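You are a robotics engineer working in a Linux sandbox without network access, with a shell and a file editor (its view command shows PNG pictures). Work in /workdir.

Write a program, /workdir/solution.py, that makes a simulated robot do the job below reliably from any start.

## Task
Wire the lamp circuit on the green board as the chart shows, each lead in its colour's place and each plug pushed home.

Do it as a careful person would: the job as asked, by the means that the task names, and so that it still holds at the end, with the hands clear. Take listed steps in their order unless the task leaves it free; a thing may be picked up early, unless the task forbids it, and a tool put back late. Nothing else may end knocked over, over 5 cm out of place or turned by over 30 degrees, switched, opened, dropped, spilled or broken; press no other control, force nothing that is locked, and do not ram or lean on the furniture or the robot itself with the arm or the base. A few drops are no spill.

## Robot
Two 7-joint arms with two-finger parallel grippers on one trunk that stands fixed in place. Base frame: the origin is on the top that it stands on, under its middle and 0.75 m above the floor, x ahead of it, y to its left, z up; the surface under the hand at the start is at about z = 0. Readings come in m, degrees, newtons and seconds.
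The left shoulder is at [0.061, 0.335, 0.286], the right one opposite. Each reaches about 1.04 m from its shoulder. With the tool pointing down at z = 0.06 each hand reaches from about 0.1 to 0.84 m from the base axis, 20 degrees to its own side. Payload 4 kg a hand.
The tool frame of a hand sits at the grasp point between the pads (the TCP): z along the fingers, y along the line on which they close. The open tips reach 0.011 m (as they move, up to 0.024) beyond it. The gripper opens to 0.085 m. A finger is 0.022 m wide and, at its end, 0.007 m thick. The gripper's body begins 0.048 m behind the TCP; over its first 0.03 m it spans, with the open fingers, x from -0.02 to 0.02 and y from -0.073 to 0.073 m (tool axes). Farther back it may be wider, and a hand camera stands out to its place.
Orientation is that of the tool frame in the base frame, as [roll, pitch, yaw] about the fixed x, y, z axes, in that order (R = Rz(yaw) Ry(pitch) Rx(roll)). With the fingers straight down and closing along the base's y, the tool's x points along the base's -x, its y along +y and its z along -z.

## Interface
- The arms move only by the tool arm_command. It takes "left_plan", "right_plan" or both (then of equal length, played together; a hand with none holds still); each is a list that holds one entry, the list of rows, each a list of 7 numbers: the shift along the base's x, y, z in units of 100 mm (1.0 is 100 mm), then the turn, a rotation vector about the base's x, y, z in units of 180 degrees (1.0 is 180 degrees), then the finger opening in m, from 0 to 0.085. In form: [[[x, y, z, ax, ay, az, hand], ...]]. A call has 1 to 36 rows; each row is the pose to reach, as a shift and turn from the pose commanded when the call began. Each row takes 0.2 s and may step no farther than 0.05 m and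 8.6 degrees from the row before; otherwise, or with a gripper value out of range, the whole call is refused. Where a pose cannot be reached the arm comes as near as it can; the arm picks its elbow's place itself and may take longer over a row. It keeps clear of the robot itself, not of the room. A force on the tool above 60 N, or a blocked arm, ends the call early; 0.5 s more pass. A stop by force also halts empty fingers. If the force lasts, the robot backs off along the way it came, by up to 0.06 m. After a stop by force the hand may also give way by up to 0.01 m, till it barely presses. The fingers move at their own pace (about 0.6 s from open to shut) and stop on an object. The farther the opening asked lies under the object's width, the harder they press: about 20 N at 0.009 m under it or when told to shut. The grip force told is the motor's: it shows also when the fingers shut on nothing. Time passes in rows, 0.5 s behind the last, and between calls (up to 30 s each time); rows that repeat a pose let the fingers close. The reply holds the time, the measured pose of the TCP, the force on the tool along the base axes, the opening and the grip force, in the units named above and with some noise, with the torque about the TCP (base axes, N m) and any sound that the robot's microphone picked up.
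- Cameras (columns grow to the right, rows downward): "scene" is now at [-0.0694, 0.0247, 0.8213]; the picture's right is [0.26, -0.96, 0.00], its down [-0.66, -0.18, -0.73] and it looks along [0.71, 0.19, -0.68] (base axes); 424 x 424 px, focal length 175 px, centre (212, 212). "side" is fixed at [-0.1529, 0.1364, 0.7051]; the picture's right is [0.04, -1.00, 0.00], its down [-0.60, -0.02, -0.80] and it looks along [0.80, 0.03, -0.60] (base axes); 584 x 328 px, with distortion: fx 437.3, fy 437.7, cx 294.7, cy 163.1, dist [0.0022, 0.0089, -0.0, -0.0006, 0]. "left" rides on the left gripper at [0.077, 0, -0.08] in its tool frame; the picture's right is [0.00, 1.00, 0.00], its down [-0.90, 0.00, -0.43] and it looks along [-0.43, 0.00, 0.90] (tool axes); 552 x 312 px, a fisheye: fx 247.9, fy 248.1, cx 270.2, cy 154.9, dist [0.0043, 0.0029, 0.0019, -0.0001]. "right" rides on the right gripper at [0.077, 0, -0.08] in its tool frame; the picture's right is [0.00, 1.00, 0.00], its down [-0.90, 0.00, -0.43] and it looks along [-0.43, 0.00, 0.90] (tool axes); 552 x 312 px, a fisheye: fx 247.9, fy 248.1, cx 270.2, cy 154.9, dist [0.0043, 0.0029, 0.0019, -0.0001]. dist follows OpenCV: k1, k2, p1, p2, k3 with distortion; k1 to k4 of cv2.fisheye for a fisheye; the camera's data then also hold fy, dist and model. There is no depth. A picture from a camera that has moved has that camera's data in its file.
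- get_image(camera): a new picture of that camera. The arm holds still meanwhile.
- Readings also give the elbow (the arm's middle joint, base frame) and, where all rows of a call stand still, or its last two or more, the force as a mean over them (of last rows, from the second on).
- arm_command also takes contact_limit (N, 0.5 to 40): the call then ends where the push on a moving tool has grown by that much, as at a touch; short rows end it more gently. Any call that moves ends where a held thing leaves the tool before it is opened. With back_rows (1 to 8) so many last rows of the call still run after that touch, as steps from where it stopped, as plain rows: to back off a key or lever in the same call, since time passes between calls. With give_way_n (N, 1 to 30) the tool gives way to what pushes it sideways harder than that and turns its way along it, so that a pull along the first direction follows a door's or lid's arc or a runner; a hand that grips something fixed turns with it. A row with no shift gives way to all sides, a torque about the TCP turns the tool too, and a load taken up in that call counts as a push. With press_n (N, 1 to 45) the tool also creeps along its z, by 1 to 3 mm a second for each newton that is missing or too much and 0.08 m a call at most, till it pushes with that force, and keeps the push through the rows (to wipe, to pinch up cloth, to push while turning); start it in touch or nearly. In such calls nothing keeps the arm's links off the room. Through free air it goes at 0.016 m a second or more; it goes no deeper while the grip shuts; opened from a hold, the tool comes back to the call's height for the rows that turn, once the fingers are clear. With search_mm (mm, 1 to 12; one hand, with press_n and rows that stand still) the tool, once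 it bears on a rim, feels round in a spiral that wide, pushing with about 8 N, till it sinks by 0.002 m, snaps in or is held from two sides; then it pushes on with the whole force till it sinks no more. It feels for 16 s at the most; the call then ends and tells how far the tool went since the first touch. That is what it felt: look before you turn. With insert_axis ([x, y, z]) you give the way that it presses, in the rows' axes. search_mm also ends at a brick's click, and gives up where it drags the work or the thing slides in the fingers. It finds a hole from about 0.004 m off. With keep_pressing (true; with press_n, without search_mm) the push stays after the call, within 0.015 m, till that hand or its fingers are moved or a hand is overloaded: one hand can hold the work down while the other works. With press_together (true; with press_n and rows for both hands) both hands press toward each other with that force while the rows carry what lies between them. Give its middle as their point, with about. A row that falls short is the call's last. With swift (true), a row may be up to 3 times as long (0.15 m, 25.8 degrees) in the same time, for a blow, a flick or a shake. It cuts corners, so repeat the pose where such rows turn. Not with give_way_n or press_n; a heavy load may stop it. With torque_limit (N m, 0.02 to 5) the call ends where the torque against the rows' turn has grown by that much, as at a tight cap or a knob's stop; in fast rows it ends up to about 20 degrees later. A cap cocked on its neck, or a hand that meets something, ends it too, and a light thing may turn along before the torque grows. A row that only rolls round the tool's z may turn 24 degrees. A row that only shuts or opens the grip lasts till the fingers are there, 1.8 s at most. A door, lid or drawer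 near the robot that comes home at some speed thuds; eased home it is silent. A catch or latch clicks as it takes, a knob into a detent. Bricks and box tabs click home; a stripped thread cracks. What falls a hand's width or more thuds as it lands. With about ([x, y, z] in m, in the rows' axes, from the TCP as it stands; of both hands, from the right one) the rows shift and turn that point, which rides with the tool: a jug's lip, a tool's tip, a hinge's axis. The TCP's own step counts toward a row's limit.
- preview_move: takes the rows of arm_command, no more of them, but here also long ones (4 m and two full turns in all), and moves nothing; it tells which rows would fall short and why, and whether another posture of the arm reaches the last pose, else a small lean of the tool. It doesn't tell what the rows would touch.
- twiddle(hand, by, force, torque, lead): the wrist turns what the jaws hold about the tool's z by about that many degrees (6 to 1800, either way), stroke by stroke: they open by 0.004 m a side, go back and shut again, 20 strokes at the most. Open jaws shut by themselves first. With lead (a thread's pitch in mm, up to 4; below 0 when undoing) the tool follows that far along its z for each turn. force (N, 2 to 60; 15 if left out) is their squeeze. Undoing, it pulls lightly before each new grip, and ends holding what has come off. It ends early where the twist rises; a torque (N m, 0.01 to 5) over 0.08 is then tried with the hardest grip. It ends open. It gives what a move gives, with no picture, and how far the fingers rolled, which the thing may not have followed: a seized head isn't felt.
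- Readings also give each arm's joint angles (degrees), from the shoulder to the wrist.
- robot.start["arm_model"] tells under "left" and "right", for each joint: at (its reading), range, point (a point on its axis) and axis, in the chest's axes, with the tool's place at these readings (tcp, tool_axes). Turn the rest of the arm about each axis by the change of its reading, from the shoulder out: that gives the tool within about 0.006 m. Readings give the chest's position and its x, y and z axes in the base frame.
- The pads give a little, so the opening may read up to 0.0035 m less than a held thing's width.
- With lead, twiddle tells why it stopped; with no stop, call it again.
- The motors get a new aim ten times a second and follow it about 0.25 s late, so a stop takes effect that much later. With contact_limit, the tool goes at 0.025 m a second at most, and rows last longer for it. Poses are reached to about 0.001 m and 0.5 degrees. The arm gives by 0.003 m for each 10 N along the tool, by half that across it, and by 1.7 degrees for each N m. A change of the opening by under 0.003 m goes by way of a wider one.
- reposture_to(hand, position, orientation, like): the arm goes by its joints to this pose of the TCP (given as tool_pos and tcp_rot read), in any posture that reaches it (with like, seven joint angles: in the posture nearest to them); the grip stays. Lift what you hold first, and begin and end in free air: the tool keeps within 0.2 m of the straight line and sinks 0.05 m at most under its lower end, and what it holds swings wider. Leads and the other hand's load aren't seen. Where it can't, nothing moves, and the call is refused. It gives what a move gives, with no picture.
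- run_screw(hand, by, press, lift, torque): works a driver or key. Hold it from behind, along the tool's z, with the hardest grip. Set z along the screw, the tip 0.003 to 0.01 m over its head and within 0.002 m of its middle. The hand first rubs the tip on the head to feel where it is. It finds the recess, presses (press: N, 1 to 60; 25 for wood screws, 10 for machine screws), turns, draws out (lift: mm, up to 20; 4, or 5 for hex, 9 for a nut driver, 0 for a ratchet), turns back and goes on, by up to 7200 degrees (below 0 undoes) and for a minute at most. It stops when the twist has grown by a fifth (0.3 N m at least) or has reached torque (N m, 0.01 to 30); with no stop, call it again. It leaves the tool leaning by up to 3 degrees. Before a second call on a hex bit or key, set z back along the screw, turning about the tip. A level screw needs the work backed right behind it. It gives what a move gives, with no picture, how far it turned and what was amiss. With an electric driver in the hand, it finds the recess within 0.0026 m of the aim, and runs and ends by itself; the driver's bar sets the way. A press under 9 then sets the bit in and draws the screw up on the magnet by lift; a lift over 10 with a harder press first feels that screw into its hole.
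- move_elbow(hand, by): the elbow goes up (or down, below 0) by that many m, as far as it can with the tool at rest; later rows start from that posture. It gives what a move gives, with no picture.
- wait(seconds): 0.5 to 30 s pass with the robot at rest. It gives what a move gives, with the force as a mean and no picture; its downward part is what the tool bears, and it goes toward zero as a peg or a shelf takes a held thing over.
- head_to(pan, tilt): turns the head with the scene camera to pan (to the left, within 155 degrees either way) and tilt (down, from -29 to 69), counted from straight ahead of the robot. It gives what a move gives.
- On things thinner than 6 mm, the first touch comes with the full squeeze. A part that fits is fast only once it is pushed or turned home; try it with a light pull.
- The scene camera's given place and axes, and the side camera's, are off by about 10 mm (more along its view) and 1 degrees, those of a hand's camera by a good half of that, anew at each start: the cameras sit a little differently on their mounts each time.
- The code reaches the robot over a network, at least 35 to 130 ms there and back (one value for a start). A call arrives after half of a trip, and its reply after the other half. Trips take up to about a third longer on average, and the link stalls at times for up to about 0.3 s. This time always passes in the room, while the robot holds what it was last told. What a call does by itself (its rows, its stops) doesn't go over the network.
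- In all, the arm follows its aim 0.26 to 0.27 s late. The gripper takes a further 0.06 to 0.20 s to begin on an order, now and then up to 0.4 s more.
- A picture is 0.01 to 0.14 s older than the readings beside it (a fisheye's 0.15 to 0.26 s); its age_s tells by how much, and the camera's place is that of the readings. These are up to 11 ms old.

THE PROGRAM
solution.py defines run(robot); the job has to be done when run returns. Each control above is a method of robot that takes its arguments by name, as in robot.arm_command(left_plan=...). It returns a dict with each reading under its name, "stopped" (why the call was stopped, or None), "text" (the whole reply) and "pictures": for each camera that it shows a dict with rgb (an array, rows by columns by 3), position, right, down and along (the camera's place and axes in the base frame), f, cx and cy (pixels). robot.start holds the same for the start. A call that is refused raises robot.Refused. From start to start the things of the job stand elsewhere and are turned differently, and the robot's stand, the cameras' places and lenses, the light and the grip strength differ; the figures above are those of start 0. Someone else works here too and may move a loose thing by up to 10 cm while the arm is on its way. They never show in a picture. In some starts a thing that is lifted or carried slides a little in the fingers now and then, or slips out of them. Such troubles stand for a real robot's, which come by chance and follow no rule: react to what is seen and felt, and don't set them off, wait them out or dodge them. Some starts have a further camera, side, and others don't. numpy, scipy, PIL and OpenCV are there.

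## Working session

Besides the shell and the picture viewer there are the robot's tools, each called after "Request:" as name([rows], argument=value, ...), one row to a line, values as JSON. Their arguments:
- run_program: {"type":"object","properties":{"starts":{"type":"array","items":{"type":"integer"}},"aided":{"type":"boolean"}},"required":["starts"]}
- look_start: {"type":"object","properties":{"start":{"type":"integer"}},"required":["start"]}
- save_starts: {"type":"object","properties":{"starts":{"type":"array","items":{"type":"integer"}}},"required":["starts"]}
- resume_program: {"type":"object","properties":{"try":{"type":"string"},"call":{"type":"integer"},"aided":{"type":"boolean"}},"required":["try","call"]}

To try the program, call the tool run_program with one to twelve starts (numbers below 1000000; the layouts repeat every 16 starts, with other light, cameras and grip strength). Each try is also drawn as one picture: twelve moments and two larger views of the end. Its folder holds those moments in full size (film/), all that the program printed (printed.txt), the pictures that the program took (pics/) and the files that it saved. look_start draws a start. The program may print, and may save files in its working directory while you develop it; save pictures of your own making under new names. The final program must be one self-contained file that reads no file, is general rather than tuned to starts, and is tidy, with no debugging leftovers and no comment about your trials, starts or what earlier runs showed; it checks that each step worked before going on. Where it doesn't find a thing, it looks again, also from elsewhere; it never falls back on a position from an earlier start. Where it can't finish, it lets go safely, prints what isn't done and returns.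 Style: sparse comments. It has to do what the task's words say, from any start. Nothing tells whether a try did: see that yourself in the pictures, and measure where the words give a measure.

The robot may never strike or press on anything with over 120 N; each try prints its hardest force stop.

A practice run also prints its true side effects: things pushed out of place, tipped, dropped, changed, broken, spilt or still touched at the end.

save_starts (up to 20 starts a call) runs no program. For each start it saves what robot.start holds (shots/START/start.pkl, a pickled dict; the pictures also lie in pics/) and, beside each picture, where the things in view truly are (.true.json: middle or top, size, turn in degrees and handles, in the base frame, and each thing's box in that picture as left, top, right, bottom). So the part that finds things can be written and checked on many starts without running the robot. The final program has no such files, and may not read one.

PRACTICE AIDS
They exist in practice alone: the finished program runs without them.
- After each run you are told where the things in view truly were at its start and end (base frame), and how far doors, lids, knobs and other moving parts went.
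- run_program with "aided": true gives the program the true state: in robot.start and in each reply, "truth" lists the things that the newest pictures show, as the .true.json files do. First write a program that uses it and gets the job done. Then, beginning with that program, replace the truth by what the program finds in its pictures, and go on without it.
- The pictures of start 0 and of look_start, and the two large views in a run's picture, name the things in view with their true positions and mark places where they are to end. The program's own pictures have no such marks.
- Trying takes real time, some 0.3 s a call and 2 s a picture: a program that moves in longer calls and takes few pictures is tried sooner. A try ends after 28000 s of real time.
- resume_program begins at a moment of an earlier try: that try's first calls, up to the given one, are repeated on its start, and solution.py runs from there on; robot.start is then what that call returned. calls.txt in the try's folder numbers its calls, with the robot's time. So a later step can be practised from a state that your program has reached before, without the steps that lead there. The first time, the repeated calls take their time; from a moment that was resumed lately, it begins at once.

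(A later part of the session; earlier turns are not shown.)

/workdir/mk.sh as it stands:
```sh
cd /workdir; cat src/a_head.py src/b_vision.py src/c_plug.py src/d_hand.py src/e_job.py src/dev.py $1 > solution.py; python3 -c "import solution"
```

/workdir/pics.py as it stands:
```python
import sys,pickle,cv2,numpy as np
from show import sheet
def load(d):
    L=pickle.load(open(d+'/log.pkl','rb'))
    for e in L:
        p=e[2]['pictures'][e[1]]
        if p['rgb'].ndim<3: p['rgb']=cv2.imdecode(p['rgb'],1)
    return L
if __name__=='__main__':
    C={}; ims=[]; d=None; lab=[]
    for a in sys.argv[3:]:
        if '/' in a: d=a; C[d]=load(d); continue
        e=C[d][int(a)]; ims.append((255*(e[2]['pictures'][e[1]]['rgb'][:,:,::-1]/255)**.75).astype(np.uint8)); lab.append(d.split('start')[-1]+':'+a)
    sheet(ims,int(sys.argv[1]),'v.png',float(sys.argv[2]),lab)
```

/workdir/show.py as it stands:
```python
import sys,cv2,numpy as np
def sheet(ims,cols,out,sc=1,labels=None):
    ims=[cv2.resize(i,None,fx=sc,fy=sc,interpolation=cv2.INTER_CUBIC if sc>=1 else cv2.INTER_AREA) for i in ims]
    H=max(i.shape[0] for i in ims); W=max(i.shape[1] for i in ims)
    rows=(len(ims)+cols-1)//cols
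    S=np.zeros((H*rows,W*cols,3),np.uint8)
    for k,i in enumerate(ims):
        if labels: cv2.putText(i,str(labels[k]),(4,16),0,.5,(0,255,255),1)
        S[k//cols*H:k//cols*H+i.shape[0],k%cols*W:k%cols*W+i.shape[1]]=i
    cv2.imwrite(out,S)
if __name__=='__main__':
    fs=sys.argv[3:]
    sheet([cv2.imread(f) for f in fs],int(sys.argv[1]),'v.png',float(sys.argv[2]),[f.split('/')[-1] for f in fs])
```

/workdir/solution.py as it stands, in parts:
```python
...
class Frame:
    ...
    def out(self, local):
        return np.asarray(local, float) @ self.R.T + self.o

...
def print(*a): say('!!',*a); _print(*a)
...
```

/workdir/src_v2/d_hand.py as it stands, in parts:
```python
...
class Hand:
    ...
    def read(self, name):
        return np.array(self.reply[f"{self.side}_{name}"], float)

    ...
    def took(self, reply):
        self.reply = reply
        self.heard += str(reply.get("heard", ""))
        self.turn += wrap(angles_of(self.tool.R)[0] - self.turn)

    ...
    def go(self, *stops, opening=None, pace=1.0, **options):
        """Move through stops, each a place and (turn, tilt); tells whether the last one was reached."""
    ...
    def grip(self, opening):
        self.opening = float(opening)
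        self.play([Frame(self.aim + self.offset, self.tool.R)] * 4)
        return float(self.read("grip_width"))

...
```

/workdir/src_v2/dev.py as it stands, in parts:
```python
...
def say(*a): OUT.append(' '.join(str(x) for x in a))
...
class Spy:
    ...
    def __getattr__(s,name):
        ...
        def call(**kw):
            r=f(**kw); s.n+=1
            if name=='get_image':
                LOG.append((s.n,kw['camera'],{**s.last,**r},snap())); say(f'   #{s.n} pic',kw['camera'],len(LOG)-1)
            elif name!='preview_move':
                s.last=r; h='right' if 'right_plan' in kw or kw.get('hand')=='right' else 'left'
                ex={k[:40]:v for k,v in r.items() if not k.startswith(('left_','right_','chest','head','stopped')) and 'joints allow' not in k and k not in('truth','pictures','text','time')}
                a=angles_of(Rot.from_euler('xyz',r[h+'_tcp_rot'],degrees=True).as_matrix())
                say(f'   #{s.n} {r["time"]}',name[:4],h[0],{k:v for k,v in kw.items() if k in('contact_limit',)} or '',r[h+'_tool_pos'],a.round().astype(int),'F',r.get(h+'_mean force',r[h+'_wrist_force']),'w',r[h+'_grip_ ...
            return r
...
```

Request:
run_program(starts=[1603,1619,1635,1651,1667,1683,1699,1715,1731,1747,1763,1779], aided=true)

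```text
start 1603: the program ran to its end; ended at 534 s after 326 calls; force stops 0; side effects: none; picture: runs/029_start1603/film.png
truly, at the start (base frame, m): red lead middle [0.486, 0.184, 0.003]; red plug middle [0.304, 0.075, 0.006], turned -86.0 degrees; red plug middle [0.667, 0.293, 0.006], turned -125.0 degrees; yellow lead middle [0.605, 0.285, 0.003]; yellow plug middle [0.448, 0.143, 0.007], turned -135.0 degrees; yellow plug middle [0.761, 0.428, 0.006], turned 160.0 degrees; blue lead middle [0.538, 0.318, 0.003]; blue plug middle [0.401, 0.156, 0.006], turned -133.0 degrees; blue plug middle [0.674, 0.48, 0.006], turned -60.0 degrees; wiring chart middle [0.305, 0.608, 0.133], turned 40.0 degrees; slide switch middle [0.411, 0.401, 0.044], slid to 0.0 (shut 0.0, open 0.014); circuit board middle [0.44, 0.393, 0.033], turned 50.0 degrees
truly, at the end (base frame, m): red lead middle [0.48, 0.18, 0.003]; red plug middle [0.299, 0.07, 0.006], turned -86.0 degrees; red plug middle [0.662, 0.29, 0.006], turned -91.0 degrees; yellow lead middle [0.603, 0.288, 0.003]; yellow plug middle [0.448, 0.143, 0.007], turned -134.0 degrees; yellow plug middle [0.761, 0.428, 0.006], turned 144.0 degrees; blue lead middle [0.538, 0.318, 0.003]; blue plug middle [0.401, 0.156, 0.006], turned -133.0 degrees; blue plug middle [0.674, 0.48, 0.006], turned -60.0 degrees; circuit board middle [0.44, 0.393, 0.033], turned 50.0 degrees; slide switch middle [0.411, 0.401, 0.044], slid to 0.0 (shut 0.0, open 0.014)
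truly, parts that move: slide switch slides from 0 (shut) to 14 (open) mm: 0 at the start, 0 to 0 on the way, 0 at the end
cycles 70 None 0.0129

start 1619: the program ran to its end; ended at 536 s after 327 calls; force stops 0; side effects: none; picture: runs/029_start1619/film.png
truly, at the start (base frame, m): red lead middle [0.486, 0.184, 0.003]; red plug middle [0.304, 0.075, 0.006], turned -86.0 degrees; red plug middle [0.667, 0.293, 0.006], turned -125.0 degrees; yellow lead middle [0.605, 0.285, 0.003]; yellow plug middle [0.448, 0.143, 0.007], turned -135.0 degrees; yellow plug middle [0.761, 0.428, 0.006], turned 160.0 degrees; blue lead middle [0.538, 0.318, 0.003]; blue plug middle [0.401, 0.156, 0.006], turned -133.0 degrees; blue plug middle [0.674, 0.48, 0.006], turned -60.0 degrees; wiring chart middle [0.305, 0.608, 0.133], turned 40.0 degrees; slide switch middle [0.411, 0.401, 0.044], slid to 0.0 (shut 0.0, open 0.014); circuit board middle [0.44, 0.393, 0.033], turned 50.0 degrees
truly, at the end (base frame, m): red lead middle [0.481, 0.178, 0.003]; red plug middle [0.298, 0.069, 0.006], turned -80.0 degrees; red plug middle [0.661, 0.29, 0.006], turned -97.0 degrees; yellow lead middle [0.601, 0.289, 0.003]; yellow plug middle [0.449, 0.142, 0.007], turned -135.0 degrees; yellow plug middle [0.761, 0.428, 0.006], turned 164.0 degrees; blue lead middle [0.538, 0.318, 0.003]; blue plug middle [0.401, 0.156, 0.006], turned -133.0 degrees; blue plug middle [0.674, 0.48, 0.006], turned -60.0 degrees; circuit board middle [0.44, 0.393, 0.033], turned 50.0 degrees; slide switch middle [0.411, 0.401, 0.044], slid to 0.0 (shut 0.0, open 0.014)
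truly, parts that move: slide switch slides from 0 (shut) to 14 (open) mm: 0 at the start, 0 to 0 on the way, 0 at the end
cycles 70 None 0.0127

start 1635: the program ran to its end; ended at 510 s after 326 calls; force stops 0; side effects: none; picture: runs/029_start1635/film.png
truly, at the start (base frame, m): red lead middle [0.486, 0.184, 0.003]; red plug middle [0.304, 0.075, 0.006], turned -86.0 degrees; red plug middle [0.667, 0.293, 0.006], turned -125.0 degrees; yellow lead middle [0.605, 0.285, 0.003]; yellow plug middle [0.448, 0.143, 0.007], turned -135.0 degrees; yellow plug middle [0.761, 0.428, 0.006], turned 160.0 degrees; blue lead middle [0.538, 0.318, 0.003]; blue plug middle [0.401, 0.156, 0.006], turned -133.0 degrees; blue plug middle [0.674, 0.48, 0.006], turned -60.0 degrees; wiring chart middle [0.305, 0.608, 0.133], turned 40.0 degrees; slide switch middle [0.411, 0.401, 0.044], slid to 0.0 (shut 0.0, open 0.014); circuit board middle [0.44, 0.393, 0.033], turned 50.0 degrees
truly, at the end (base frame, m): red lead middle [0.487, 0.171, 0.003]; red plug middle [0.301, 0.071, 0.006], turned -83.0 degrees; red plug middle [0.663, 0.29, 0.006], turned -87.0 degrees; yellow lead middle [0.602, 0.288, 0.003]; yellow plug middle [0.448, 0.143, 0.007], turned -48.0 degrees; yellow plug middle [0.762, 0.427, 0.006], turned -57.0 degrees; blue lead middle [0.538, 0.318, 0.003]; blue plug middle [0.401, 0.156, 0.006], turned -129.0 degrees; blue plug middle [0.674, 0.48, 0.006], turned -61.0 degrees; circuit board middle [0.44, 0.393, 0.033], turned 50.0 degrees; slide switch middle [0.411, 0.401, 0.044], slid to 0.0 (shut 0.0, open 0.014)
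truly, parts that move: slide switch slides from 0 (shut) to 14 (open) mm: 0 at the start, 0 to 0 on the way, 0 at the end
cycles 70 None 0.0135

start 1651: the program ran to its end; ended at 529 s after 326 calls; force stops 0; side effects: none; picture: runs/029_start1651/film.png
truly, at the start (base frame, m): red lead middle [0.486, 0.184, 0.003]; red plug middle [0.304, 0.075, 0.006], turned -86.0 degrees; red plug middle [0.667, 0.293, 0.006], turned -125.0 degrees; yellow lead middle [0.605, 0.285, 0.003]; yellow plug middle [0.448, 0.143, 0.007], turned -135.0 degrees; yellow plug middle [0.761, 0.428, 0.006], turned 160.0 degrees; blue lead middle [0.538, 0.318, 0.003]; blue plug middle [0.401, 0.156, 0.006], turned -133.0 degrees; blue plug middle [0.674, 0.48, 0.006], turned -60.0 degrees; wiring chart middle [0.305, 0.608, 0.133], turned 40.0 degrees; slide switch middle [0.411, 0.401, 0.044], slid to 0.0 (shut 0.0, open 0.014); circuit board middle [0.44, 0.393, 0.033], turned 50.0 degrees
truly, at the end (base frame, m): red lead middle [0.477, 0.178, 0.003]; red plug middle [0.295, 0.068, 0.006], turned -83.0 degrees; red plug middle [0.659, 0.288, 0.006], turned -88.0 degrees; yellow lead middle [0.604, 0.287, 0.004]; yellow plug middle [0.448, 0.143, 0.006], turned -50.0 degrees; yellow plug middle [0.768, 0.423, 0.006], turned 131.0 degrees; blue lead middle [0.538, 0.318, 0.003]; blue plug middle [0.401, 0.156, 0.006], turned -133.0 degrees; blue plug middle [0.674, 0.48, 0.006], turned -60.0 degrees; circuit board middle [0.44, 0.393, 0.033], turned 50.0 degrees; slide switch middle [0.411, 0.401, 0.044], slid to 0.0 (shut 0.0, open 0.014)
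truly, parts that move: slide switch slides from 0 (shut) to 14 (open) mm: 0 at the start, 0 to 0 on the way, 0 at the end
cycles 70 None 0.0131

start 1667: the program ran to its end; ended at 526 s after 326 calls; force stops 0; side effects: none; picture: runs/029_start1667/film.png
truly, at the start (base frame, m): red lead middle [0.486, 0.184, 0.003]; red plug middle [0.304, 0.074, 0.006], turned -86.0 degrees; red plug middle [0.667, 0.293, 0.006], turned -125.0 degrees; yellow lead middle [0.605, 0.285, 0.003]; yellow plug middle [0.448, 0.143, 0.007], turned -135.0 degrees; yellow plug middle [0.761, 0.428, 0.006], turned 160.0 degrees; blue lead middle [0.538, 0.318, 0.003]; blue plug middle [0.401, 0.156, 0.006], turned -133.0 degrees; blue plug middle [0.674, 0.48, 0.006], turned -60.0 degrees; wiring chart middle [0.305, 0.608, 0.133], turned 40.0 degrees; slide switch middle [0.411, 0.401, 0.044], slid to 0.0 (shut 0.0, open 0.014); circuit board middle [0.44, 0.392, 0.033], turned 50.0 degrees
truly, at the end (base frame, m): red lead middle [0.482, 0.18, 0.003]; red plug middle [0.3, 0.071, 0.006], turned -82.0 degrees; red plug middle [0.663, 0.291, 0.006], turned -75.0 degrees; yellow lead middle [0.603, 0.287, 0.003]; yellow plug middle [0.448, 0.143, 0.007], turned -137.0 degrees; yellow plug middle [0.761, 0.428, 0.006], turned 152.0 degrees; blue lead middle [0.538, 0.318, 0.003]; blue plug middle [0.401, 0.156, 0.006], turned -133.0 degrees; blue plug middle [0.674, 0.48, 0.006], turned -60.0 degrees; circuit board middle [0.44, 0.392, 0.033], turned 50.0 degrees; slide switch middle [0.411, 0.401, 0.044], slid to 0.0 (shut 0.0, open 0.014)
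truly, parts that move: slide switch slides from 0 (shut) to 14 (open) mm: 0 at the start, 0 to 0 on the way, 0 at the end
cycles 70 None 0.0127

start 1683: the program ran to its end; ended at 521 s after 328 calls; force stops 0; side effects: none; picture: runs/029_start1683/film.png
truly, at the start (base frame, m): red lead middle [0.486, 0.184, 0.003]; red plug middle [0.304, 0.075, 0.006], turned -86.0 degrees; red plug middle [0.667, 0.293, 0.006], turned -125.0 degrees; yellow lead middle [0.605, 0.285, 0.003]; yellow plug middle [0.448, 0.143, 0.007], turned -135.0 degrees; yellow plug middle [0.761, 0.428, 0.006], turned 160.0 degrees; blue lead middle [0.538, 0.318, 0.003]; blue plug middle [0.401, 0.156, 0.006], turned -133.0 degrees; blue plug middle [0.674, 0.48, 0.006], turned -60.0 degrees; wiring chart middle [0.305, 0.608, 0.133], turned 40.0 degrees; slide switch middle [0.411, 0.401, 0.044], slid to 0.0 (shut 0.0, open 0.014); circuit board middle [0.44, 0.393, 0.033], turned 50.0 degrees
truly, at the end (base frame, m): red lead middle [0.483, 0.181, 0.003]; red plug middle [0.301, 0.072, 0.006], turned -86.0 degrees; red plug middle [0.664, 0.291, 0.006], turned -86.0 degrees; yellow lead middle [0.602, 0.289, 0.003]; yellow plug middle [0.448, 0.144, 0.007], turned -135.0 degrees; yellow plug middle [0.761, 0.428, 0.006], turned 167.0 degrees; blue lead middle [0.538, 0.318, 0.003]; blue plug middle [0.401, 0.156, 0.006], turned -133.0 degrees; blue plug middle [0.674, 0.48, 0.006], turned -60.0 degrees; circuit board middle [0.44, 0.393, 0.033], turned 50.0 degrees; slide switch middle [0.411, 0.401, 0.044], slid to 0.0 (shut 0.0, open 0.014)
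truly, parts that move: slide switch slides from 0 (shut) to 14 (open) mm: 0 at the start, 0 to 0 on the way, 0 at the end
cycles 70 None 0.013

start 1699: the program ran to its end; ended at 518 s after 328 calls; force stops 0; side effects: none; picture: runs/029_start1699/film.png
truly, at the start (base frame, m): red lead middle [0.486, 0.184, 0.003]; red plug middle [0.304, 0.075, 0.006], turned -86.0 degrees; red plug middle [0.667, 0.293, 0.006], turned -125.0 degrees; yellow lead middle [0.605, 0.285, 0.003]; yellow plug middle [0.448, 0.143, 0.007], turned -135.0 degrees; yellow plug middle [0.761, 0.428, 0.006], turned 160.0 degrees; blue lead middle [0.538, 0.318, 0.003]; blue plug middle [0.401, 0.156, 0.006], turned -133.0 degrees; blue plug middle [0.674, 0.48, 0.006], turned -60.0 degrees; slide switch middle [0.411, 0.401, 0.044], slid to 0.0 (shut 0.0, open 0.014); wiring chart middle [0.305, 0.608, 0.133], turned 40.0 degrees; circuit board middle [0.44, 0.393, 0.033], turned 50.0 degrees
truly, at the end (base frame, m): red lead middle [0.486, 0.171, 0.003]; red plug middle [0.301, 0.071, 0.006], turned -90.0 degrees; red plug middle [0.662, 0.29, 0.006], turned -83.0 degrees; yellow lead middle [0.603, 0.287, 0.003]; yellow plug middle [0.449, 0.143, 0.006], turned 133.0 degrees; yellow plug middle [0.761, 0.428, 0.006], turned -122.0 degrees; blue lead middle [0.538, 0.318, 0.003]; blue plug middle [0.401, 0.156, 0.006], turned -127.0 degrees; blue plug middle [0.674, 0.48, 0.006], turned -62.0 degrees; circuit board middle [0.44, 0.393, 0.033], turned 50.0 degrees; slide switch middle [0.411, 0.401, 0.044], slid to 0.0 (shut 0.0, open 0.014)
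truly, parts that move: slide switch slides from 0 (shut) to 14 (open) mm: 0 at the start, 0 to 0 on the way, 0 at the end
cycles 70 None 0.013

start 1715: the program ran to its end; ended at 533 s after 326 calls; force stops 0; side effects: none; picture: runs/029_start1715/film.png
truly, at the start (base frame, m): red lead middle [0.486, 0.184, 0.003]; red plug middle [0.304, 0.075, 0.006], turned -86.0 degrees; red plug middle [0.667, 0.293, 0.006], turned -125.0 degrees; yellow lead middle [0.605, 0.285, 0.003]; yellow plug middle [0.448, 0.143, 0.007], turned -135.0 degrees; yellow plug middle [0.761, 0.428, 0.006], turned 160.0 degrees; blue lead middle [0.538, 0.318, 0.003]; blue plug middle [0.401, 0.156, 0.006], turned -133.0 degrees; blue plug middle [0.674, 0.48, 0.006], turned -60.0 degrees; wiring chart middle [0.305, 0.608, 0.133], turned 40.0 degrees; slide switch middle [0.411, 0.401, 0.044], slid to 0.0 (shut 0.0, open 0.014); circuit board middle [0.44, 0.393, 0.033], turned 50.0 degrees
truly, at the end (base frame, m): red lead middle [0.48, 0.179, 0.003]; red plug middle [0.298, 0.07, 0.006], turned -80.0 degrees; red plug middle [0.662, 0.29, 0.006], turned -90.0 degrees; yellow lead middle [0.601, 0.29, 0.003]; yellow plug middle [0.449, 0.144, 0.007], turned -134.0 degrees; yellow plug middle [0.761, 0.428, 0.006], turned 166.0 degrees; blue lead middle [0.538, 0.318, 0.003]; blue plug middle [0.401, 0.156, 0.006], turned -133.0 degrees; blue plug middle [0.674, 0.48, 0.006], turned -60.0 degrees; circuit board middle [0.44, 0.393, 0.033], turned 50.0 degrees; slide switch middle [0.411, 0.401, 0.044], slid to 0.0 (shut 0.0, open 0.014)
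truly, parts that move: slide switch slides from 0 (shut) to 14 (open) mm: 0 at the start, 0 to 0 on the way, 0 at the end
cycles 70 None 0.0126

start 1731: the program ran to its end; ended at 519 s after 326 calls; force stops 0; side effects: none; picture: runs/029_start1731/film.png
truly, at the start (base frame, m): red lead middle [0.486, 0.184, 0.003]; red plug middle [0.304, 0.075, 0.006], turned -86.0 degrees; red plug middle [0.667, 0.293, 0.006], turned -125.0 degrees; yellow lead middle [0.605, 0.285, 0.003]; yellow plug middle [0.448, 0.143, 0.007], turned -135.0 degrees; yellow plug middle [0.761, 0.428, 0.006], turned 160.0 degrees; blue lead middle [0.538, 0.318, 0.003]; blue plug middle [0.401, 0.156, 0.006], turned -133.0 degrees; blue plug middle [0.674, 0.48, 0.006], turned -60.0 degrees; wiring chart middle [0.305, 0.608, 0.133], turned 40.0 degrees; slide switch middle [0.411, 0.401, 0.044], slid to 0.0 (shut 0.0, open 0.014); circuit board middle [0.44, 0.393, 0.033], turned 50.0 degrees
truly, at the end (base frame, m): red lead middle [0.479, 0.179, 0.003]; red plug middle [0.297, 0.069, 0.006], turned -83.0 degrees; red plug middle [0.66, 0.289, 0.006], turned -82.0 degrees; yellow lead middle [0.602, 0.288, 0.003]; yellow plug middle [0.448, 0.143, 0.007], turned -136.0 degrees; yellow plug middle [0.761, 0.428, 0.006], turned 160.0 degrees; blue lead middle [0.538, 0.318, 0.003]; blue plug middle [0.401, 0.156, 0.006], turned -133.0 degrees; blue plug middle [0.674, 0.48, 0.006], turned -60.0 degrees; circuit board middle [0.44, 0.393, 0.033], turned 50.0 degrees; slide switch middle [0.411, 0.401, 0.044], slid to 0.0 (shut 0.0, open 0.014)
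truly, parts that move: slide switch slides from 0 (shut) to 14 (open) mm: 0 at the start, 0 to 0 on the way, 0 at the end
cycles 70 None 0.0126

start 1747: the program ran to its end; ended at 543 s after 326 calls; force stops 0; side effects: none; picture: runs/029_start1747/film.png
truly, at the start (base frame, m): red lead middle [0.486, 0.184, 0.003]; red plug middle [0.304, 0.074, 0.006], turned -86.0 degrees; red plug middle [0.667, 0.293, 0.006], turned -125.0 degrees; yellow lead middle [0.605, 0.285, 0.003]; yellow plug middle [0.448, 0.143, 0.007], turned -135.0 degrees; yellow plug middle [0.761, 0.428, 0.006], turned 160.0 degrees; blue lead middle [0.538, 0.318, 0.003]; blue plug middle [0.401, 0.156, 0.006], turned -133.0 degrees; blue plug middle [0.674, 0.48, 0.006], turned -60.0 degrees; slide switch middle [0.411, 0.401, 0.044], slid to 0.0 (shut 0.0, open 0.014); wiring chart middle [0.305, 0.608, 0.133], turned 40.0 degrees; circuit board middle [0.44, 0.392, 0.033], turned 50.0 degrees
truly, at the end (base frame, m): red lead middle [0.48, 0.179, 0.003]; red plug middle [0.298, 0.069, 0.006], turned -82.0 degrees; red plug middle [0.662, 0.29, 0.006], turned -89.0 degrees; yellow lead middle [0.603, 0.289, 0.003]; yellow plug middle [0.45, 0.143, 0.007], turned -135.0 degrees; yellow plug middle [0.761, 0.428, 0.006], turned 176.0 degrees; blue lead middle [0.538, 0.318, 0.003]; blue plug middle [0.401, 0.156, 0.006], turned -133.0 degrees; blue plug middle [0.674, 0.48, 0.006], turned -60.0 degrees; circuit board middle [0.44, 0.392, 0.033], turned 50.0 degrees; slide switch middle [0.411, 0.401, 0.044], slid to 0.0 (shut 0.0, open 0.014)
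truly, parts that move: slide switch slides from 0 (shut) to 14 (open) mm: 0 at the start, 0 to 0 on the way, 0 at the end
cycles 70 None 0.0128

start 1763: the program ran to its end; ended at 528 s after 326 calls; force stops 0; side effects: none; picture: runs/029_start1763/film.png
truly, at the start (base frame, m): red lead middle [0.486, 0.184, 0.003]; red plug middle [0.304, 0.075, 0.006], turned -86.0 degrees; red plug middle [0.667, 0.293, 0.006], turned -125.0 degrees; yellow lead middle [0.605, 0.285, 0.003]; yellow plug middle [0.448, 0.143, 0.007], turned -135.0 degrees; yellow plug middle [0.761, 0.428, 0.006], turned 160.0 degrees; blue lead middle [0.538, 0.318, 0.003]; blue plug middle [0.401, 0.156, 0.006], turned -133.0 degrees; blue plug middle [0.674, 0.48, 0.006], turned -60.0 degrees; wiring chart middle [0.305, 0.608, 0.133], turned 40.0 degrees; circuit board middle [0.44, 0.393, 0.033], turned 50.0 degrees
truly, at the end (base frame, m): red lead middle [0.482, 0.18, 0.003]; red plug middle [0.3, 0.072, 0.006], turned -84.0 degrees; red plug middle [0.663, 0.291, 0.006], turned -91.0 degrees; yellow lead middle [0.603, 0.288, 0.003]; yellow plug middle [0.449, 0.143, 0.007], turned -135.0 degrees; yellow plug middle [0.761, 0.428, 0.006], turned 156.0 degrees; blue lead middle [0.538, 0.318, 0.003]; blue plug middle [0.401, 0.156, 0.006], turned -133.0 degrees; blue plug middle [0.674, 0.48, 0.006], turned -60.0 degrees; circuit board middle [0.44, 0.393, 0.033], turned 50.0 degrees; slide switch middle [0.411, 0.401, 0.044], slid to 0.0 (shut 0.0, open 0.014)
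truly, parts that move: slide switch slides from 0 (shut) to 14 (open) mm: 0 at the start, 0 to 0 on the way, 0 at the end
cycles 70 None 0.0131

start 1779: the program ran to its end; ended at 518 s after 328 calls; force stops 0; side effects: none; picture: runs/029_start1779/film.png
truly, at the start (base frame, m): red lead middle [0.486, 0.184, 0.003]; red plug middle [0.304, 0.075, 0.006], turned -86.0 degrees; red plug middle [0.667, 0.293, 0.006], turned -125.0 degrees; yellow lead middle [0.605, 0.285, 0.003]; yellow plug middle [0.448, 0.143, 0.007], turned -135.0 degrees; yellow plug middle [0.761, 0.428, 0.006], turned 160.0 degrees; blue lead middle [0.538, 0.318, 0.003]; blue plug middle [0.401, 0.156, 0.006], turned -133.0 degrees; blue plug middle [0.674, 0.48, 0.006], turned -60.0 degrees; slide switch middle [0.411, 0.401, 0.044], slid to 0.0 (shut 0.0, open 0.014); wiring chart middle [0.305, 0.608, 0.133], turned 40.0 degrees; circuit board middle [0.44, 0.393, 0.033], turned 50.0 degrees
truly, at the end (base frame, m): red lead middle [0.48, 0.179, 0.003]; red plug middle [0.298, 0.07, 0.006], turned -87.0 degrees; red plug middle [0.661, 0.29, 0.006], turned -91.0 degrees; yellow lead middle [0.602, 0.288, 0.003]; yellow plug middle [0.447, 0.143, 0.007], turned -97.0 degrees; yellow plug middle [0.761, 0.428, 0.006], turned 156.0 degrees; blue lead middle [0.538, 0.318, 0.003]; blue plug middle [0.401, 0.156, 0.006], turned -133.0 degrees; blue plug middle [0.674, 0.48, 0.006], turned -60.0 degrees; circuit board middle [0.44, 0.393, 0.033], turned 50.0 degrees; slide switch middle [0.411, 0.401, 0.044], slid to 0.0 (shut 0.0, open 0.014)
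truly, parts that move: slide switch slides from 0 (shut) to 14 (open) mm: 0 at the start, 0 to 0 on the way, 0 at the end
cycles 70 None 0.013
```

```bash
cd /workdir; cat runs/029_*/notes.txt | grep "^cycle" | awk '{printf "%.1f\n", int($3*2000)/2}' | sort -n | uniq -c; python3 pics.py 4 1.0 runs/029_start1603 9 10 11 12 15 16 21 22 29 30 31 32
```

```text
      9 12.0
    640 12.5
    183 13.0
      8 13.5
```

View /workdir/v.png

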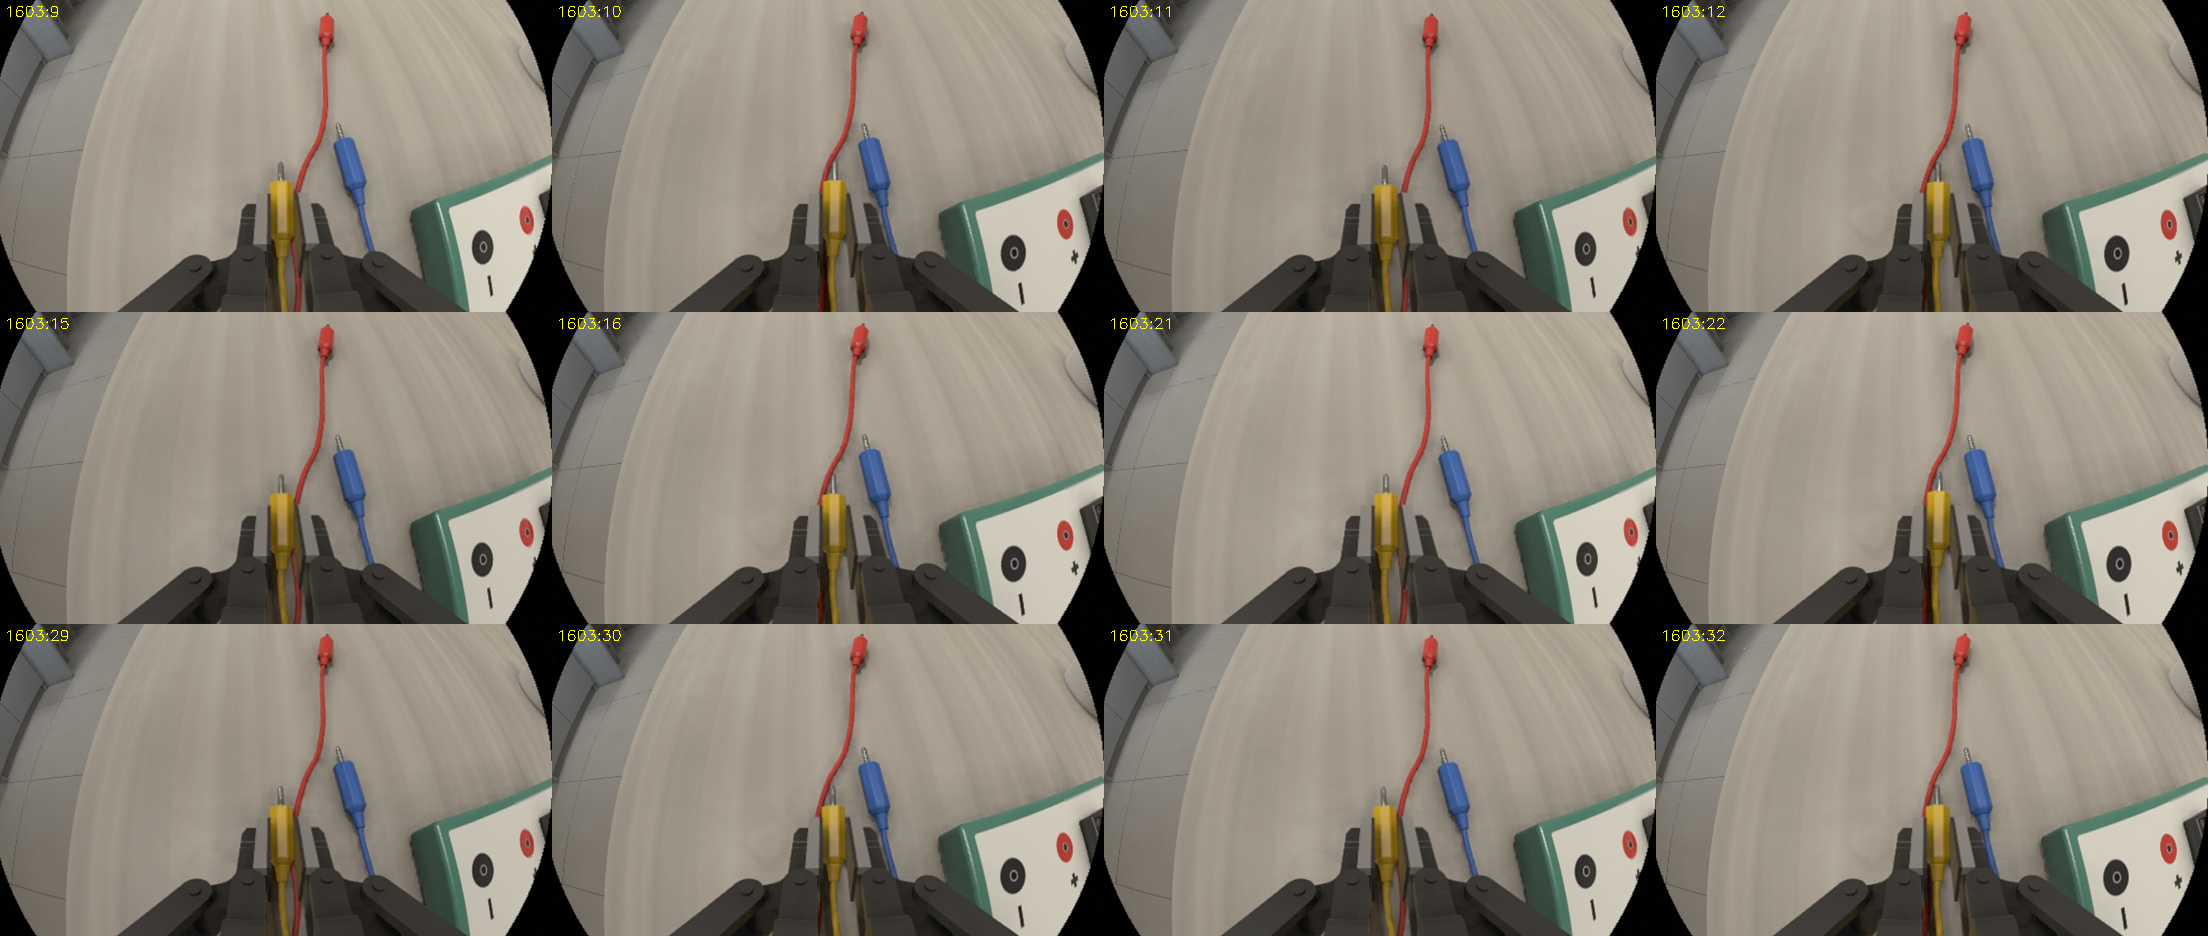

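```bash
cd /workdir && cat > links.py <<'EOF'
import glob,re,sys,pickle,numpy as np
import solution as S
from scipy.spatial.transform import Rotation as Rot
np.set_printoptions(precision=3,suppress=True,linewidth=170)
st=pickle.load(open('shots/0/start.pkl','rb')); M=st['arm_model']['left']; C=np.array(st['chest position'])
def fk(q):
    R=np.eye(3); t=np.zeros(3); P=[]
    for a,p,ax,v in zip(M['at'],M['point'],M['axis'],q):
        p=np.array(p); P.append(R@p+t)
        r=Rot.from_rotvec(np.radians(v-a)*np.array(ax)).as_matrix()
        t=t+R@(p-r@p); R=R@r
    P.append(R@np.array(M['tcp'])+t)
    return np.array(P)+C
if __name__=='__main__':
  print(fk(st['left_joint angles']), st['left_elbow'])
  for pat in sys.argv[1:]:
    for d in sorted(glob.glob(pat)):
        L=pickle.load(open(d+'/log.pkl','rb')); ch=L[-1][3]['chart']
        if ch is None: continue
        ch=S.Frame(*ch); best=(9,); low=(9,)
        x,y=np.meshgrid(np.linspace(-.21,.21,30),np.linspace(-.165,.138,20)); face=ch.out(np.stack([x,y,0*x],-1)).reshape(-1,3)
        for l in open(d+'/notes.txt'):
            m=re.match(r'\s+#(\d+) [\d.]+ \w+ l .* q \[(.*?)\]',l)
            if not m: continue
            q=[float(v) for v in m.group(2).split()]; P=fk(q)
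            for name,a,b in (('upper',P[1],P[3]),('fore',P[3],P[5]),('wrist',P[5],(P[5]+P[7])/2)):
                pts=np.linspace(a,b,25); dd=np.linalg.norm(pts[:,None]-face,axis=2).min()
                if dd<best[0]: best=(round(dd,3),name,m.group(1),q)
            if P[3][2]<low[0]: low=(round(P[3][2],3),m.group(1))
        print(d,best,'lowest elbow',low,'top',face[:,2].max().round(3))
EOF
python3 links.py 'runs/016*' 'runs/022*' 'runs/013*' 'runs/011*' 2>&1 | sed 's/np.float64//g'
```

```text
[[0.06  0.33  0.158]
 [0.061 0.335 0.286]
 [0.095 0.337 0.494]
 [0.131 0.327 0.701]
 [0.312 0.428 0.67 ]
 [0.402 0.481 0.654]
 [0.402 0.481 0.487]
 [0.402 0.482 0.345]] [0.1318, 0.3281, 0.7035]
runs/016_start32 ((0.11), 'upper', '48', [-45.0, 68.0, -43.0, 99.0, 16.0, -10.0, 45.0]) lowest elbow ((0.364), '23') top 0.266
runs/016_start33 ((0.092), 'upper', '46', [-44.0, 73.0, -55.0, 96.0, 7.0, 45.0, 102.0]) lowest elbow ((0.393), '159') top 0.266
runs/016_start34 ((0.148), 'upper', '109', [-29.0, 71.0, -49.0, 98.0, 4.0, 49.0, 114.0]) lowest elbow ((0.348), '56') top 0.265
runs/016_start35 ((0.142), 'upper', '48', [-40.0, 65.0, -36.0, 97.0, 6.0, -17.0, 40.0]) lowest elbow ((0.406), '21') top 0.265
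runs/016_start37 ((0.097), 'upper', '106', [-30.0, 73.0, -54.0, 120.0, 13.0, 4.0, 82.0]) lowest elbow ((0.386), '22') top 0.266
runs/016_start39 ((0.084), 'upper', '49', [-40.0, 79.0, -59.0, 87.0, 16.0, 57.0, 103.0]) lowest elbow ((0.371), '48') top 0.266
runs/016_start40 ((0.07), 'upper', '50', [-48.0, 78.0, -50.0, 70.0, -2.0, 29.0, 83.0]) lowest elbow ((0.378), '50') top 0.265
runs/016_start41 ((0.086), 'upper', '106', [-41.0, 75.0, -57.0, 112.0, 20.0, 13.0, 76.0]) lowest elbow ((0.364), '25') top 0.266
runs/016_start43 ((0.089), 'upper', '140', [-25.0, 84.0, -54.0, 50.0, 15.0, 92.0, 122.0]) lowest elbow ((0.335), '140') top 0.266
runs/022_start44 ((0.081), 'upper', '50', [-42.0, 66.0, -37.0, 96.0, -6.0, -20.0, 49.0]) lowest elbow ((0.39), '76') top 0.266
runs/022_start45 ((0.157), 'upper', '208', [-18.0, 76.0, -48.0, 73.0, 7.0, 71.0, 118.0]) lowest elbow ((0.364), '24') top 0.266
runs/022_start46 ((0.186), 'upper', '109', [-35.0, 66.0, -43.0, 117.0, -40.0, 18.0, 137.0]) lowest elbow ((0.382), '43') top 0.266
runs/022_start47 ((0.146), 'upper', '105', [-36.0, 67.0, -46.0, 116.0, -14.0, 23.0, 119.0]) lowest elbow ((0.342), '24') top 0.266
runs/022_start48 ((0.104), 'upper', '53', [-49.0, 72.0, -49.0, 94.0, 10.0, 0.0, 59.0]) lowest elbow ((0.372), '26') top 0.266
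runs/022_start49 ((0.107), 'upper', '244', [-34.0, 68.0, -48.0, 116.0, -24.0, 14.0, 121.0]) lowest elbow ((0.397), '123') top 0.267
runs/022_start50 ((0.166), 'upper', '110', [-20.0, 63.0, -32.0, 99.0, -18.0, 51.0, 134.0]) lowest elbow ((0.324), '55') top 0.266
runs/022_start51 ((0.147), 'upper', '23', [-25.0, 81.0, -59.0, 74.0, 20.0, 77.0, 114.0]) lowest elbow ((0.357), '23') top 0.266
runs/022_start53 ((0.096), 'upper', '101', [-31.0, 73.0, -54.0, 120.0, 26.0, 2.0, 67.0]) lowest elbow ((0.35), '25') top 0.266
runs/022_start54 ((0.128), 'upper', '103', [-22.0, 63.0, -34.0, 106.0, -29.0, 37.0, 134.0]) lowest elbow ((0.404), '76') top 0.266
runs/022_start56 ((0.087), 'upper', '292', [-37.0, 78.0, -50.0, 71.0, 7.0, 69.0, 114.0]) lowest elbow ((0.378), '291') top 0.266
runs/022_start58 ((0.071), 'upper', '106', [-37.0, 72.0, -60.0, 113.0, 27.0, 11.0, 63.0]) lowest elbow ((0.35), '26') top 0.267
runs/013_start22 ((0.098), 'upper', '102', [-35.0, 74.0, -56.0, 108.0, 12.0, 28.0, 94.0]) lowest elbow ((0.4), '22') top 0.265
runs/013_start26 ((0.078), 'upper', '25', [-25.0, 81.0, -61.0, 65.0, 18.0, 82.0, 111.0]) lowest elbow ((0.343), '24') top 0.266
runs/013_start27 ((0.073), 'upper', '121', [-39.0, 78.0, -54.0, 75.0, 8.0, 61.0, 108.0]) lowest elbow ((0.335), '22') top 0.265
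runs/013_start28 ((0.089), 'upper', '109', [-29.0, 70.0, -51.0, 121.0, 13.0, -10.0, 70.0]) lowest elbow ((0.392), '21') top 0.266
runs/013_start29 ((0.169), 'upper', '101', [-20.0, 61.0, -28.0, 101.0, -19.0, -31.0, 40.0]) lowest elbow ((0.383), '48') top 0.266
runs/013_start30 ((0.176), 'upper', '104', [-39.0, 68.0, -48.0, 120.0, -29.0, 12.0, 127.0]) lowest elbow ((0.389), '40') top 0.267
runs/013_start31 ((0.124), 'upper', '101', [-40.0, 72.0, -53.0, 117.0, 7.0, 22.0, 101.0]) lowest elbow ((0.363), '21') top 0.266
runs/011_start10 ((0.102), 'upper', '8', [-13.0, 47.0, -32.0, 72.0, 33.0, 69.0, 78.0]) lowest elbow ((0.575), '8') top 0.267
runs/011_start11 ((0.182), 'upper', '8', [-12.0, 48.0, -33.0, 70.0, 34.0, 70.0, 82.0]) lowest elbow ((0.57), '8') top 0.265
runs/011_start12 ((0.115), 'upper', '8', [-14.0, 39.0, -33.0, 88.0, 32.0, 61.0, 76.0]) lowest elbow ((0.615), '8') top 0.266
runs/011_start13 ((0.189), 'upper', '8', [-10.0, 54.0, -32.0, 58.0, 34.0, 76.0, 77.0]) lowest elbow ((0.536), '8') top 0.265
runs/011_start14 ((0.219), 'upper', '8', [-18.0, 46.0, -30.0, 74.0, 32.0, 66.0, 88.0]) lowest elbow ((0.58), '8') top 0.267
runs/011_start15 ((0.226), 'upper', '8', [-16.0, 42.0, -32.0, 81.0, 32.0, 64.0, 87.0]) lowest elbow ((0.601), '8') top 0.266
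runs/011_start6 ((0.153), 'upper', '8', [-2.0, 37.0, -21.0, 88.0, 24.0, 58.0, 82.0]) lowest elbow ((0.623), '8') top 0.266
runs/011_start7 ((0.106), 'upper', '2', [5.0, 38.0, 20.0, 57.0, -8.0, 90.0, -123.0]) lowest elbow ((0.559), '8') top 0.266
runs/011_start9 ((0.125), 'upper', '8', [-10.0, 50.0, -17.0, 61.0, 22.0, 70.0, 93.0]) lowest elbow ((0.558), '8') top 0.266
```

```bash
cd /workdir && python3 - <<'EOF'
import glob,pickle,numpy as np
for d in sorted(glob.glob('runs/01[1-5]*')+glob.glob('runs/02[01]*')):
    try: L=pickle.load(open(d+'/log.pkl','rb'))
    except Exception as e: continue
    C=[(*t['centre'],t.get('turn',t.get('yaw',0))) for e in L for t in e[2].get('truth',[]) if 'chart' in t['name']]
    if C: C=np.array(C,float); print(d[5:],len(C),np.ptp(C,axis=0).round(3),end=' | ')
st=pickle.load(open('shots/0/start.pkl','rb')); print(); print(st['arm_model']['left']['range'])
EOF
sed -n 98,112p runs/022_start58/notes.txt | head -0; grep -E "^ +#(9[6-9]|10[0-9]|11[0-2]) " runs/022_start58/notes.txt | cut -c1-150;  grep -E "^ +#(4[0-9]|5[0-4]) " runs/016_start40/notes.txt | cut -c1-150
```

```text
011_start10 6 [0. 0. 0. 0.] | 011_start11 6 [0. 0. 0. 0.] | 011_start12 5 [0. 0. 0. 0.] | 011_start13 5 [0. 0. 0. 0.] | 011_start14 6 [0. 0. 0. 0.] | 011_start15 6 [0. 0. 0. 0.] | 011_start6 5 [0. 0. 0. 0.] | 011_start7 4 [0. 0. 0. 0.] | 011_start9 6 [0. 0. 0. 0.] | 012_start14 10 [0. 0. 0. 0.] | 012_start15 10 [0. 0. 0. 0.] | 012_start4 8 [0. 0. 0. 0.] | 012_start8 12 [0. 0. 0. 0.] | 012_start9 12 [0. 0. 0. 0.] | 013_start20 12 [0. 0. 0. 0.] | 013_start22 31 [0. 0. 0. 0.] | 013_start23 6 [0. 0. 0. 0.] | 013_start25 12 [0. 0. 0. 0.] | 013_start26 45 [0. 0. 0. 0.] | 013_start27 55 [0. 0. 0. 0.] | 013_start28 42 [0. 0. 0. 0.] | 013_start29 31 [0. 0. 0. 0.] | 013_start30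 39 [0. 0. 0. 0.] | 013_start31 37 [0. 0. 0. 0.] | 014_start23 12 [0. 0. 0. 0.] | 014_start26 15 [0. 0. 0. 0.] | 015_start27 18 [0. 0. 0. 0.] | 020_start101 63 [0. 0. 0. 0.] | 020_start2 45 [0. 0. 0. 0.] | 020_start36 77 [0. 0. 0. 0.] | 020_start8 77 [0. 0. 0. 0.] | 021_start0 92 [0. 0. 0. 0.] | 021_start13 66 [0. 0. 0. 0.] | 021_start9 73 [0. 0. 0. 0.] | 
[[-175.0, 175.0], [-126.0, 126.0], [-175.0, 175.0], [2.0, 145.0], [-175.0, 175.0], [-117.0, 117.0], [-175.0, 175.0]]
   #96 pic left 30
   #97 219.4 arm_ l  [0.6086, 0.1308, 0.0997] [-85  28   0] F [-0.06, 0.06, 0.1] w 0.0407 0.1 q [-21  58 -52  84  21  44  60]  
   #98 pic left 31
   #99 222.2 arm_ l  [0.4444, 0.1102, 0.0803] [-80  28   0] F [-0.04, -0.3, 0.15] w 0.0407 0.0 q [-20  44 -47 120  20  16  47]  
   #100 pic left 32
   #101 224.7 arm_ l  [0.5005, 0.081, 0.0755] [-81  50   0] F [0.23, 0.05, 0.21] w 0.0298 0.0 q [-36  69 -61 113  25  12  61]  
   #102 226.4 arm_ l  [0.5003, 0.0805, 0.0431] [-82  50   0] F [0.26, 0.1, -0.09] w 0.0298 0.1 q [-35  73 -59 113  28   9  63]  
   #103 pic left 33
   #104 228.5 arm_ l  [0.4999, 0.0806, 0.0255] [-82  50   0] F [0.23, -0.06, 0.05] w 0.0298 0.1 q [-34  75 -57 112  29   8  64]  
   #105 230.3 arm_ l  [0.4998, 0.0805, 0.0254] [-82  50   0] F [0.06, -0.03, 0.05] w 0.0129 40.2 q [-34  75 -57 112  29   8  64]  
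   #106 232.1 arm_ l  [0.4988, 0.0905, 0.0553] [-82  50   0] F [-0.22, 0.23, -0.04] w 0.0129 40.2 q [-37  72 -60 113  27  11  63]  
   #107 pic left 34
   #108 241.6 arm_ l {'contact_limit': 3.5} [0.4237, 0.2351, 0.1435] [-95 -40   0] F [0.3, -0.06, -0.06] w 0.0129 39.9 q [ 22  41 -28 103  46  80  21]
   #109 pic left 35
   #110 243.7 arm_ l  [0.4254, 0.2591, 0.0997] [-95 -40   0] F [0.06, 0.09, -0.1] w 0.0129 39.9 q [ 20  44 -26 107  50  73  18]  
   #111 pic left 36
   #112 245.7 arm_ l  [0.4274, 0.2941, 0.0874] [-95 -40   0] F [0.14, 0.22, 0.14] w 0.0129 39.8 q [ 17  44 -24 111  54  68  17]  
   #40 110.0 arm_ l  [0.6677, 0.3573, 0.312] [-39   3   0] F [0.03, -0.31, 0.43] w 0.0851 0.1 q [-10  44 -19  43  11  93  36]  
   #41 pic left 14
   #42 115.6 arm_ l  [0.7882, 0.5089, 0.1096] [-45  28   0] F [-0.05, 0.05, -0.14] w 0.0404 0.0 q [-32  68 -29  39   2  64  68]  
   #43 pic left 15
   #44 118.0 arm_ l  [0.7062, 0.4211, 0.0795] [-45  28   0] F [-0.17, -0.06, 0.11] w 0.0404 0.0 q [-36  57 -32  75   3  40  63]  
   #45 pic left 16
   #46 120.5 arm_ l  [0.7714, 0.4276, 0.0767] [-43  50   0] F [0.24, -0.03, -0.01] w 0.0296 0.0 q [-48  72 -50  71  -3  31  80]  
   #47 122.3 arm_ l  [0.7697, 0.4284, 0.0423] [-43  50   0] F [0.03, 0.06, -0.18] w 0.0296 0.0 q [-48  75 -50  71  -2  29  81]  
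   #48 pic left 17
   #49 124.3 arm_ l  [0.7706, 0.4288, 0.0245] [-43  50   0] F [-0.12, 0.23, -0.15] w 0.0296 0.1 q [-48  77 -50  70  -2  28  82]  {'the left upper arm 
   #50 126.1 arm_ l  [0.7706, 0.4287, 0.0248] [-44  50   0] F [0.2, 0.23, 0.18] w 0.0125 26.1 q [-48  78 -50  70  -2  29  83]  {'the left upper arm le
   #51 127.9 arm_ l  [0.7629, 0.4364, 0.0534] [-44  50   0] F [-0.09, -0.25, -0.07] w 0.0125 26.1 q [-49  74 -50  71  -2  31  81]  {'the left upper ar
   #52 pic left 18
   #53 135.3 arm_ l {'contact_limit': 3.5} [0.6618, 0.4255, 0.1443] [-59 -40   1] F [0.19, 0.02, -0.27] w 0.0125 25.8 q [  6  70  -3  29  35 105  54] 
   #54 pic left 19
```

```bash
cd /workdir && grep -h -o "{'the left[^}]*}" runs/*/notes.txt | cut -c1-250 | sort | uniq -c | sort -rn | head; grep -c "{'the left" runs/*/notes.txt | grep -v ":0"; cat runs/*/notes.txt | grep -o "{'[^']*'" | sort | uniq -c | sort -rn | head -20; python3 - <<'EOF'
import pickle
L=pickle.load(open('runs/016_start40/log.pkl','rb'))
print({k:v for k,v in L[18][2].items() if 'upper' in k})
EOF
```

```text
      3 {'the left upper arm leant on something, u': ''}
runs/016_start40/notes.txt:3
   1517 {'contact_limit'
    276 {'stops so far'
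    252 {'heard'
     55 {'-'
     48 {'+'
     14 {'left hand out of reach, approached as fa'
      3 {'the left upper arm leant on something, u'
{'the left upper arm leant on something, up to 17 N': ''}
```

```bash
cd /workdir && sed -i "s/ex={k\[:40\]:v/ex={k[:70]:v/; s/,'q',np.round(r\[h+'_joint angles'\]).astype(int),/,'q',np.round(r[h+'_joint angles']).astype(int),'e',r[h+'_elbow'][2],/" src/dev.py && cat > src/exp10.py <<'EOF'

def _run(robot):
    hand = Hand(robot, "left")
    hand.opening = 0.04
    hand.turn = -45.0
    def up(by):
        hand.took(robot.move_elbow(hand="left", by=by)); say(hand.read("elbow"), hand.reply["text"][-200:])
    say(hand.read("elbow"))
    up(0.3)
    hand.go(([0.7714, 0.4276, 0.0767], (-43, 50))); say(hand.read("elbow"))
    hand.go(([0.7714, 0.4276, 0.0423], (-43, 50)), pace=0.5); say(hand.read("elbow"))
    hand.go(([0.7714, 0.4276, 0.0767], (-43, 50))); say(hand.read("elbow"))
    up(0.3)
    hand.go(([0.7714, 0.4276, 0.0423], (-43, 50)), pace=0.5); say(hand.read("elbow"))
    for _ in range(3):
        hand.grip(0.04); say(hand.read("elbow"))
    hand.go(([0.7714, 0.4276, 0.0767], (-43, 50))); say(hand.read("elbow"))
    hand.go(([0.6677, 0.3573, 0.312], (-39, 3))); say(hand.read("elbow"))
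    up(0.3)
    hand.go(([0.6, 0.25, 0.2], (-135, 5)), ([0.5692, 0.1051, 0.0993], (-135, 28))); say(hand.read("elbow"))
    up(0.3)
    hand.go(([0.4593, 0.2204, 0.0794], (-140, 28))); say(hand.read("elbow"))
    up(0.3)
    hand.go(([0.4634, 0.1545, 0.0781], (-138, 50))); say(hand.read("elbow"))
    up(0.3)
EOF
sh mk.sh src/exp10.py
```

```text
(no output)
```

Request:
resume_program(try="016_start40", call=44, aided=true)

```text
start 40: the program ran to its end; ended at 151 s after 18 calls; force stops 0; side effects: none; picture: runs/030_start40/film.png
truly, at the start (base frame, m): red lead middle [0.728, 0.287, 0.003]; red plug middle [0.581, 0.134, 0.006], turned -79.0 degrees; red plug middle [0.875, 0.44, 0.006], turned -83.0 degrees; yellow lead middle [0.58, 0.321, 0.004]; yellow plug middle [0.388, 0.231, 0.006], turned -117.0 degrees; yellow plug middle [0.765, 0.421, 0.006], turned 130.0 degrees; blue lead middle [0.648, 0.413, 0.003]; blue plug middle [0.537, 0.236, 0.006], turned -70.0 degrees; blue plug middle [0.758, 0.591, 0.006], turned -62.0 degrees; wiring chart middle [0.293, 0.557, 0.133], turned 43.0 degrees; circuit board middle [0.534, 0.465, 0.033], turned 51.0 degrees
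truly, at the end (base frame, m): red lead middle [0.728, 0.287, 0.003]; red plug middle [0.581, 0.134, 0.006], turned -79.0 degrees; red plug middle [0.875, 0.44, 0.006], turned -83.0 degrees; yellow lead middle [0.645, 0.488, 0.066]; yellow plug middle [0.598, 0.447, 0.045], turned -94.0 degrees; yellow plug middle [0.785, 0.415, 0.006], turned 49.0 degrees; blue lead middle [0.648, 0.412, 0.003]; blue plug middle [0.543, 0.229, 0.006], turned -73.0 degrees; blue plug middle [0.758, 0.591, 0.006], turned -53.0 degrees; slide switch middle [0.506, 0.472, 0.044], slid to 0.0 (shut 0.0, open 0.014); circuit board middle [0.535, 0.464, 0.033], turned 52.0 degrees; wiring chart middle [0.293, 0.557, 0.133], turned 43.0 degrees
truly, parts that move: slide switch slides from 0 (shut) to 14 (open) mm: 0 at the start, 0 to 0 on the way, 0 at the end
```

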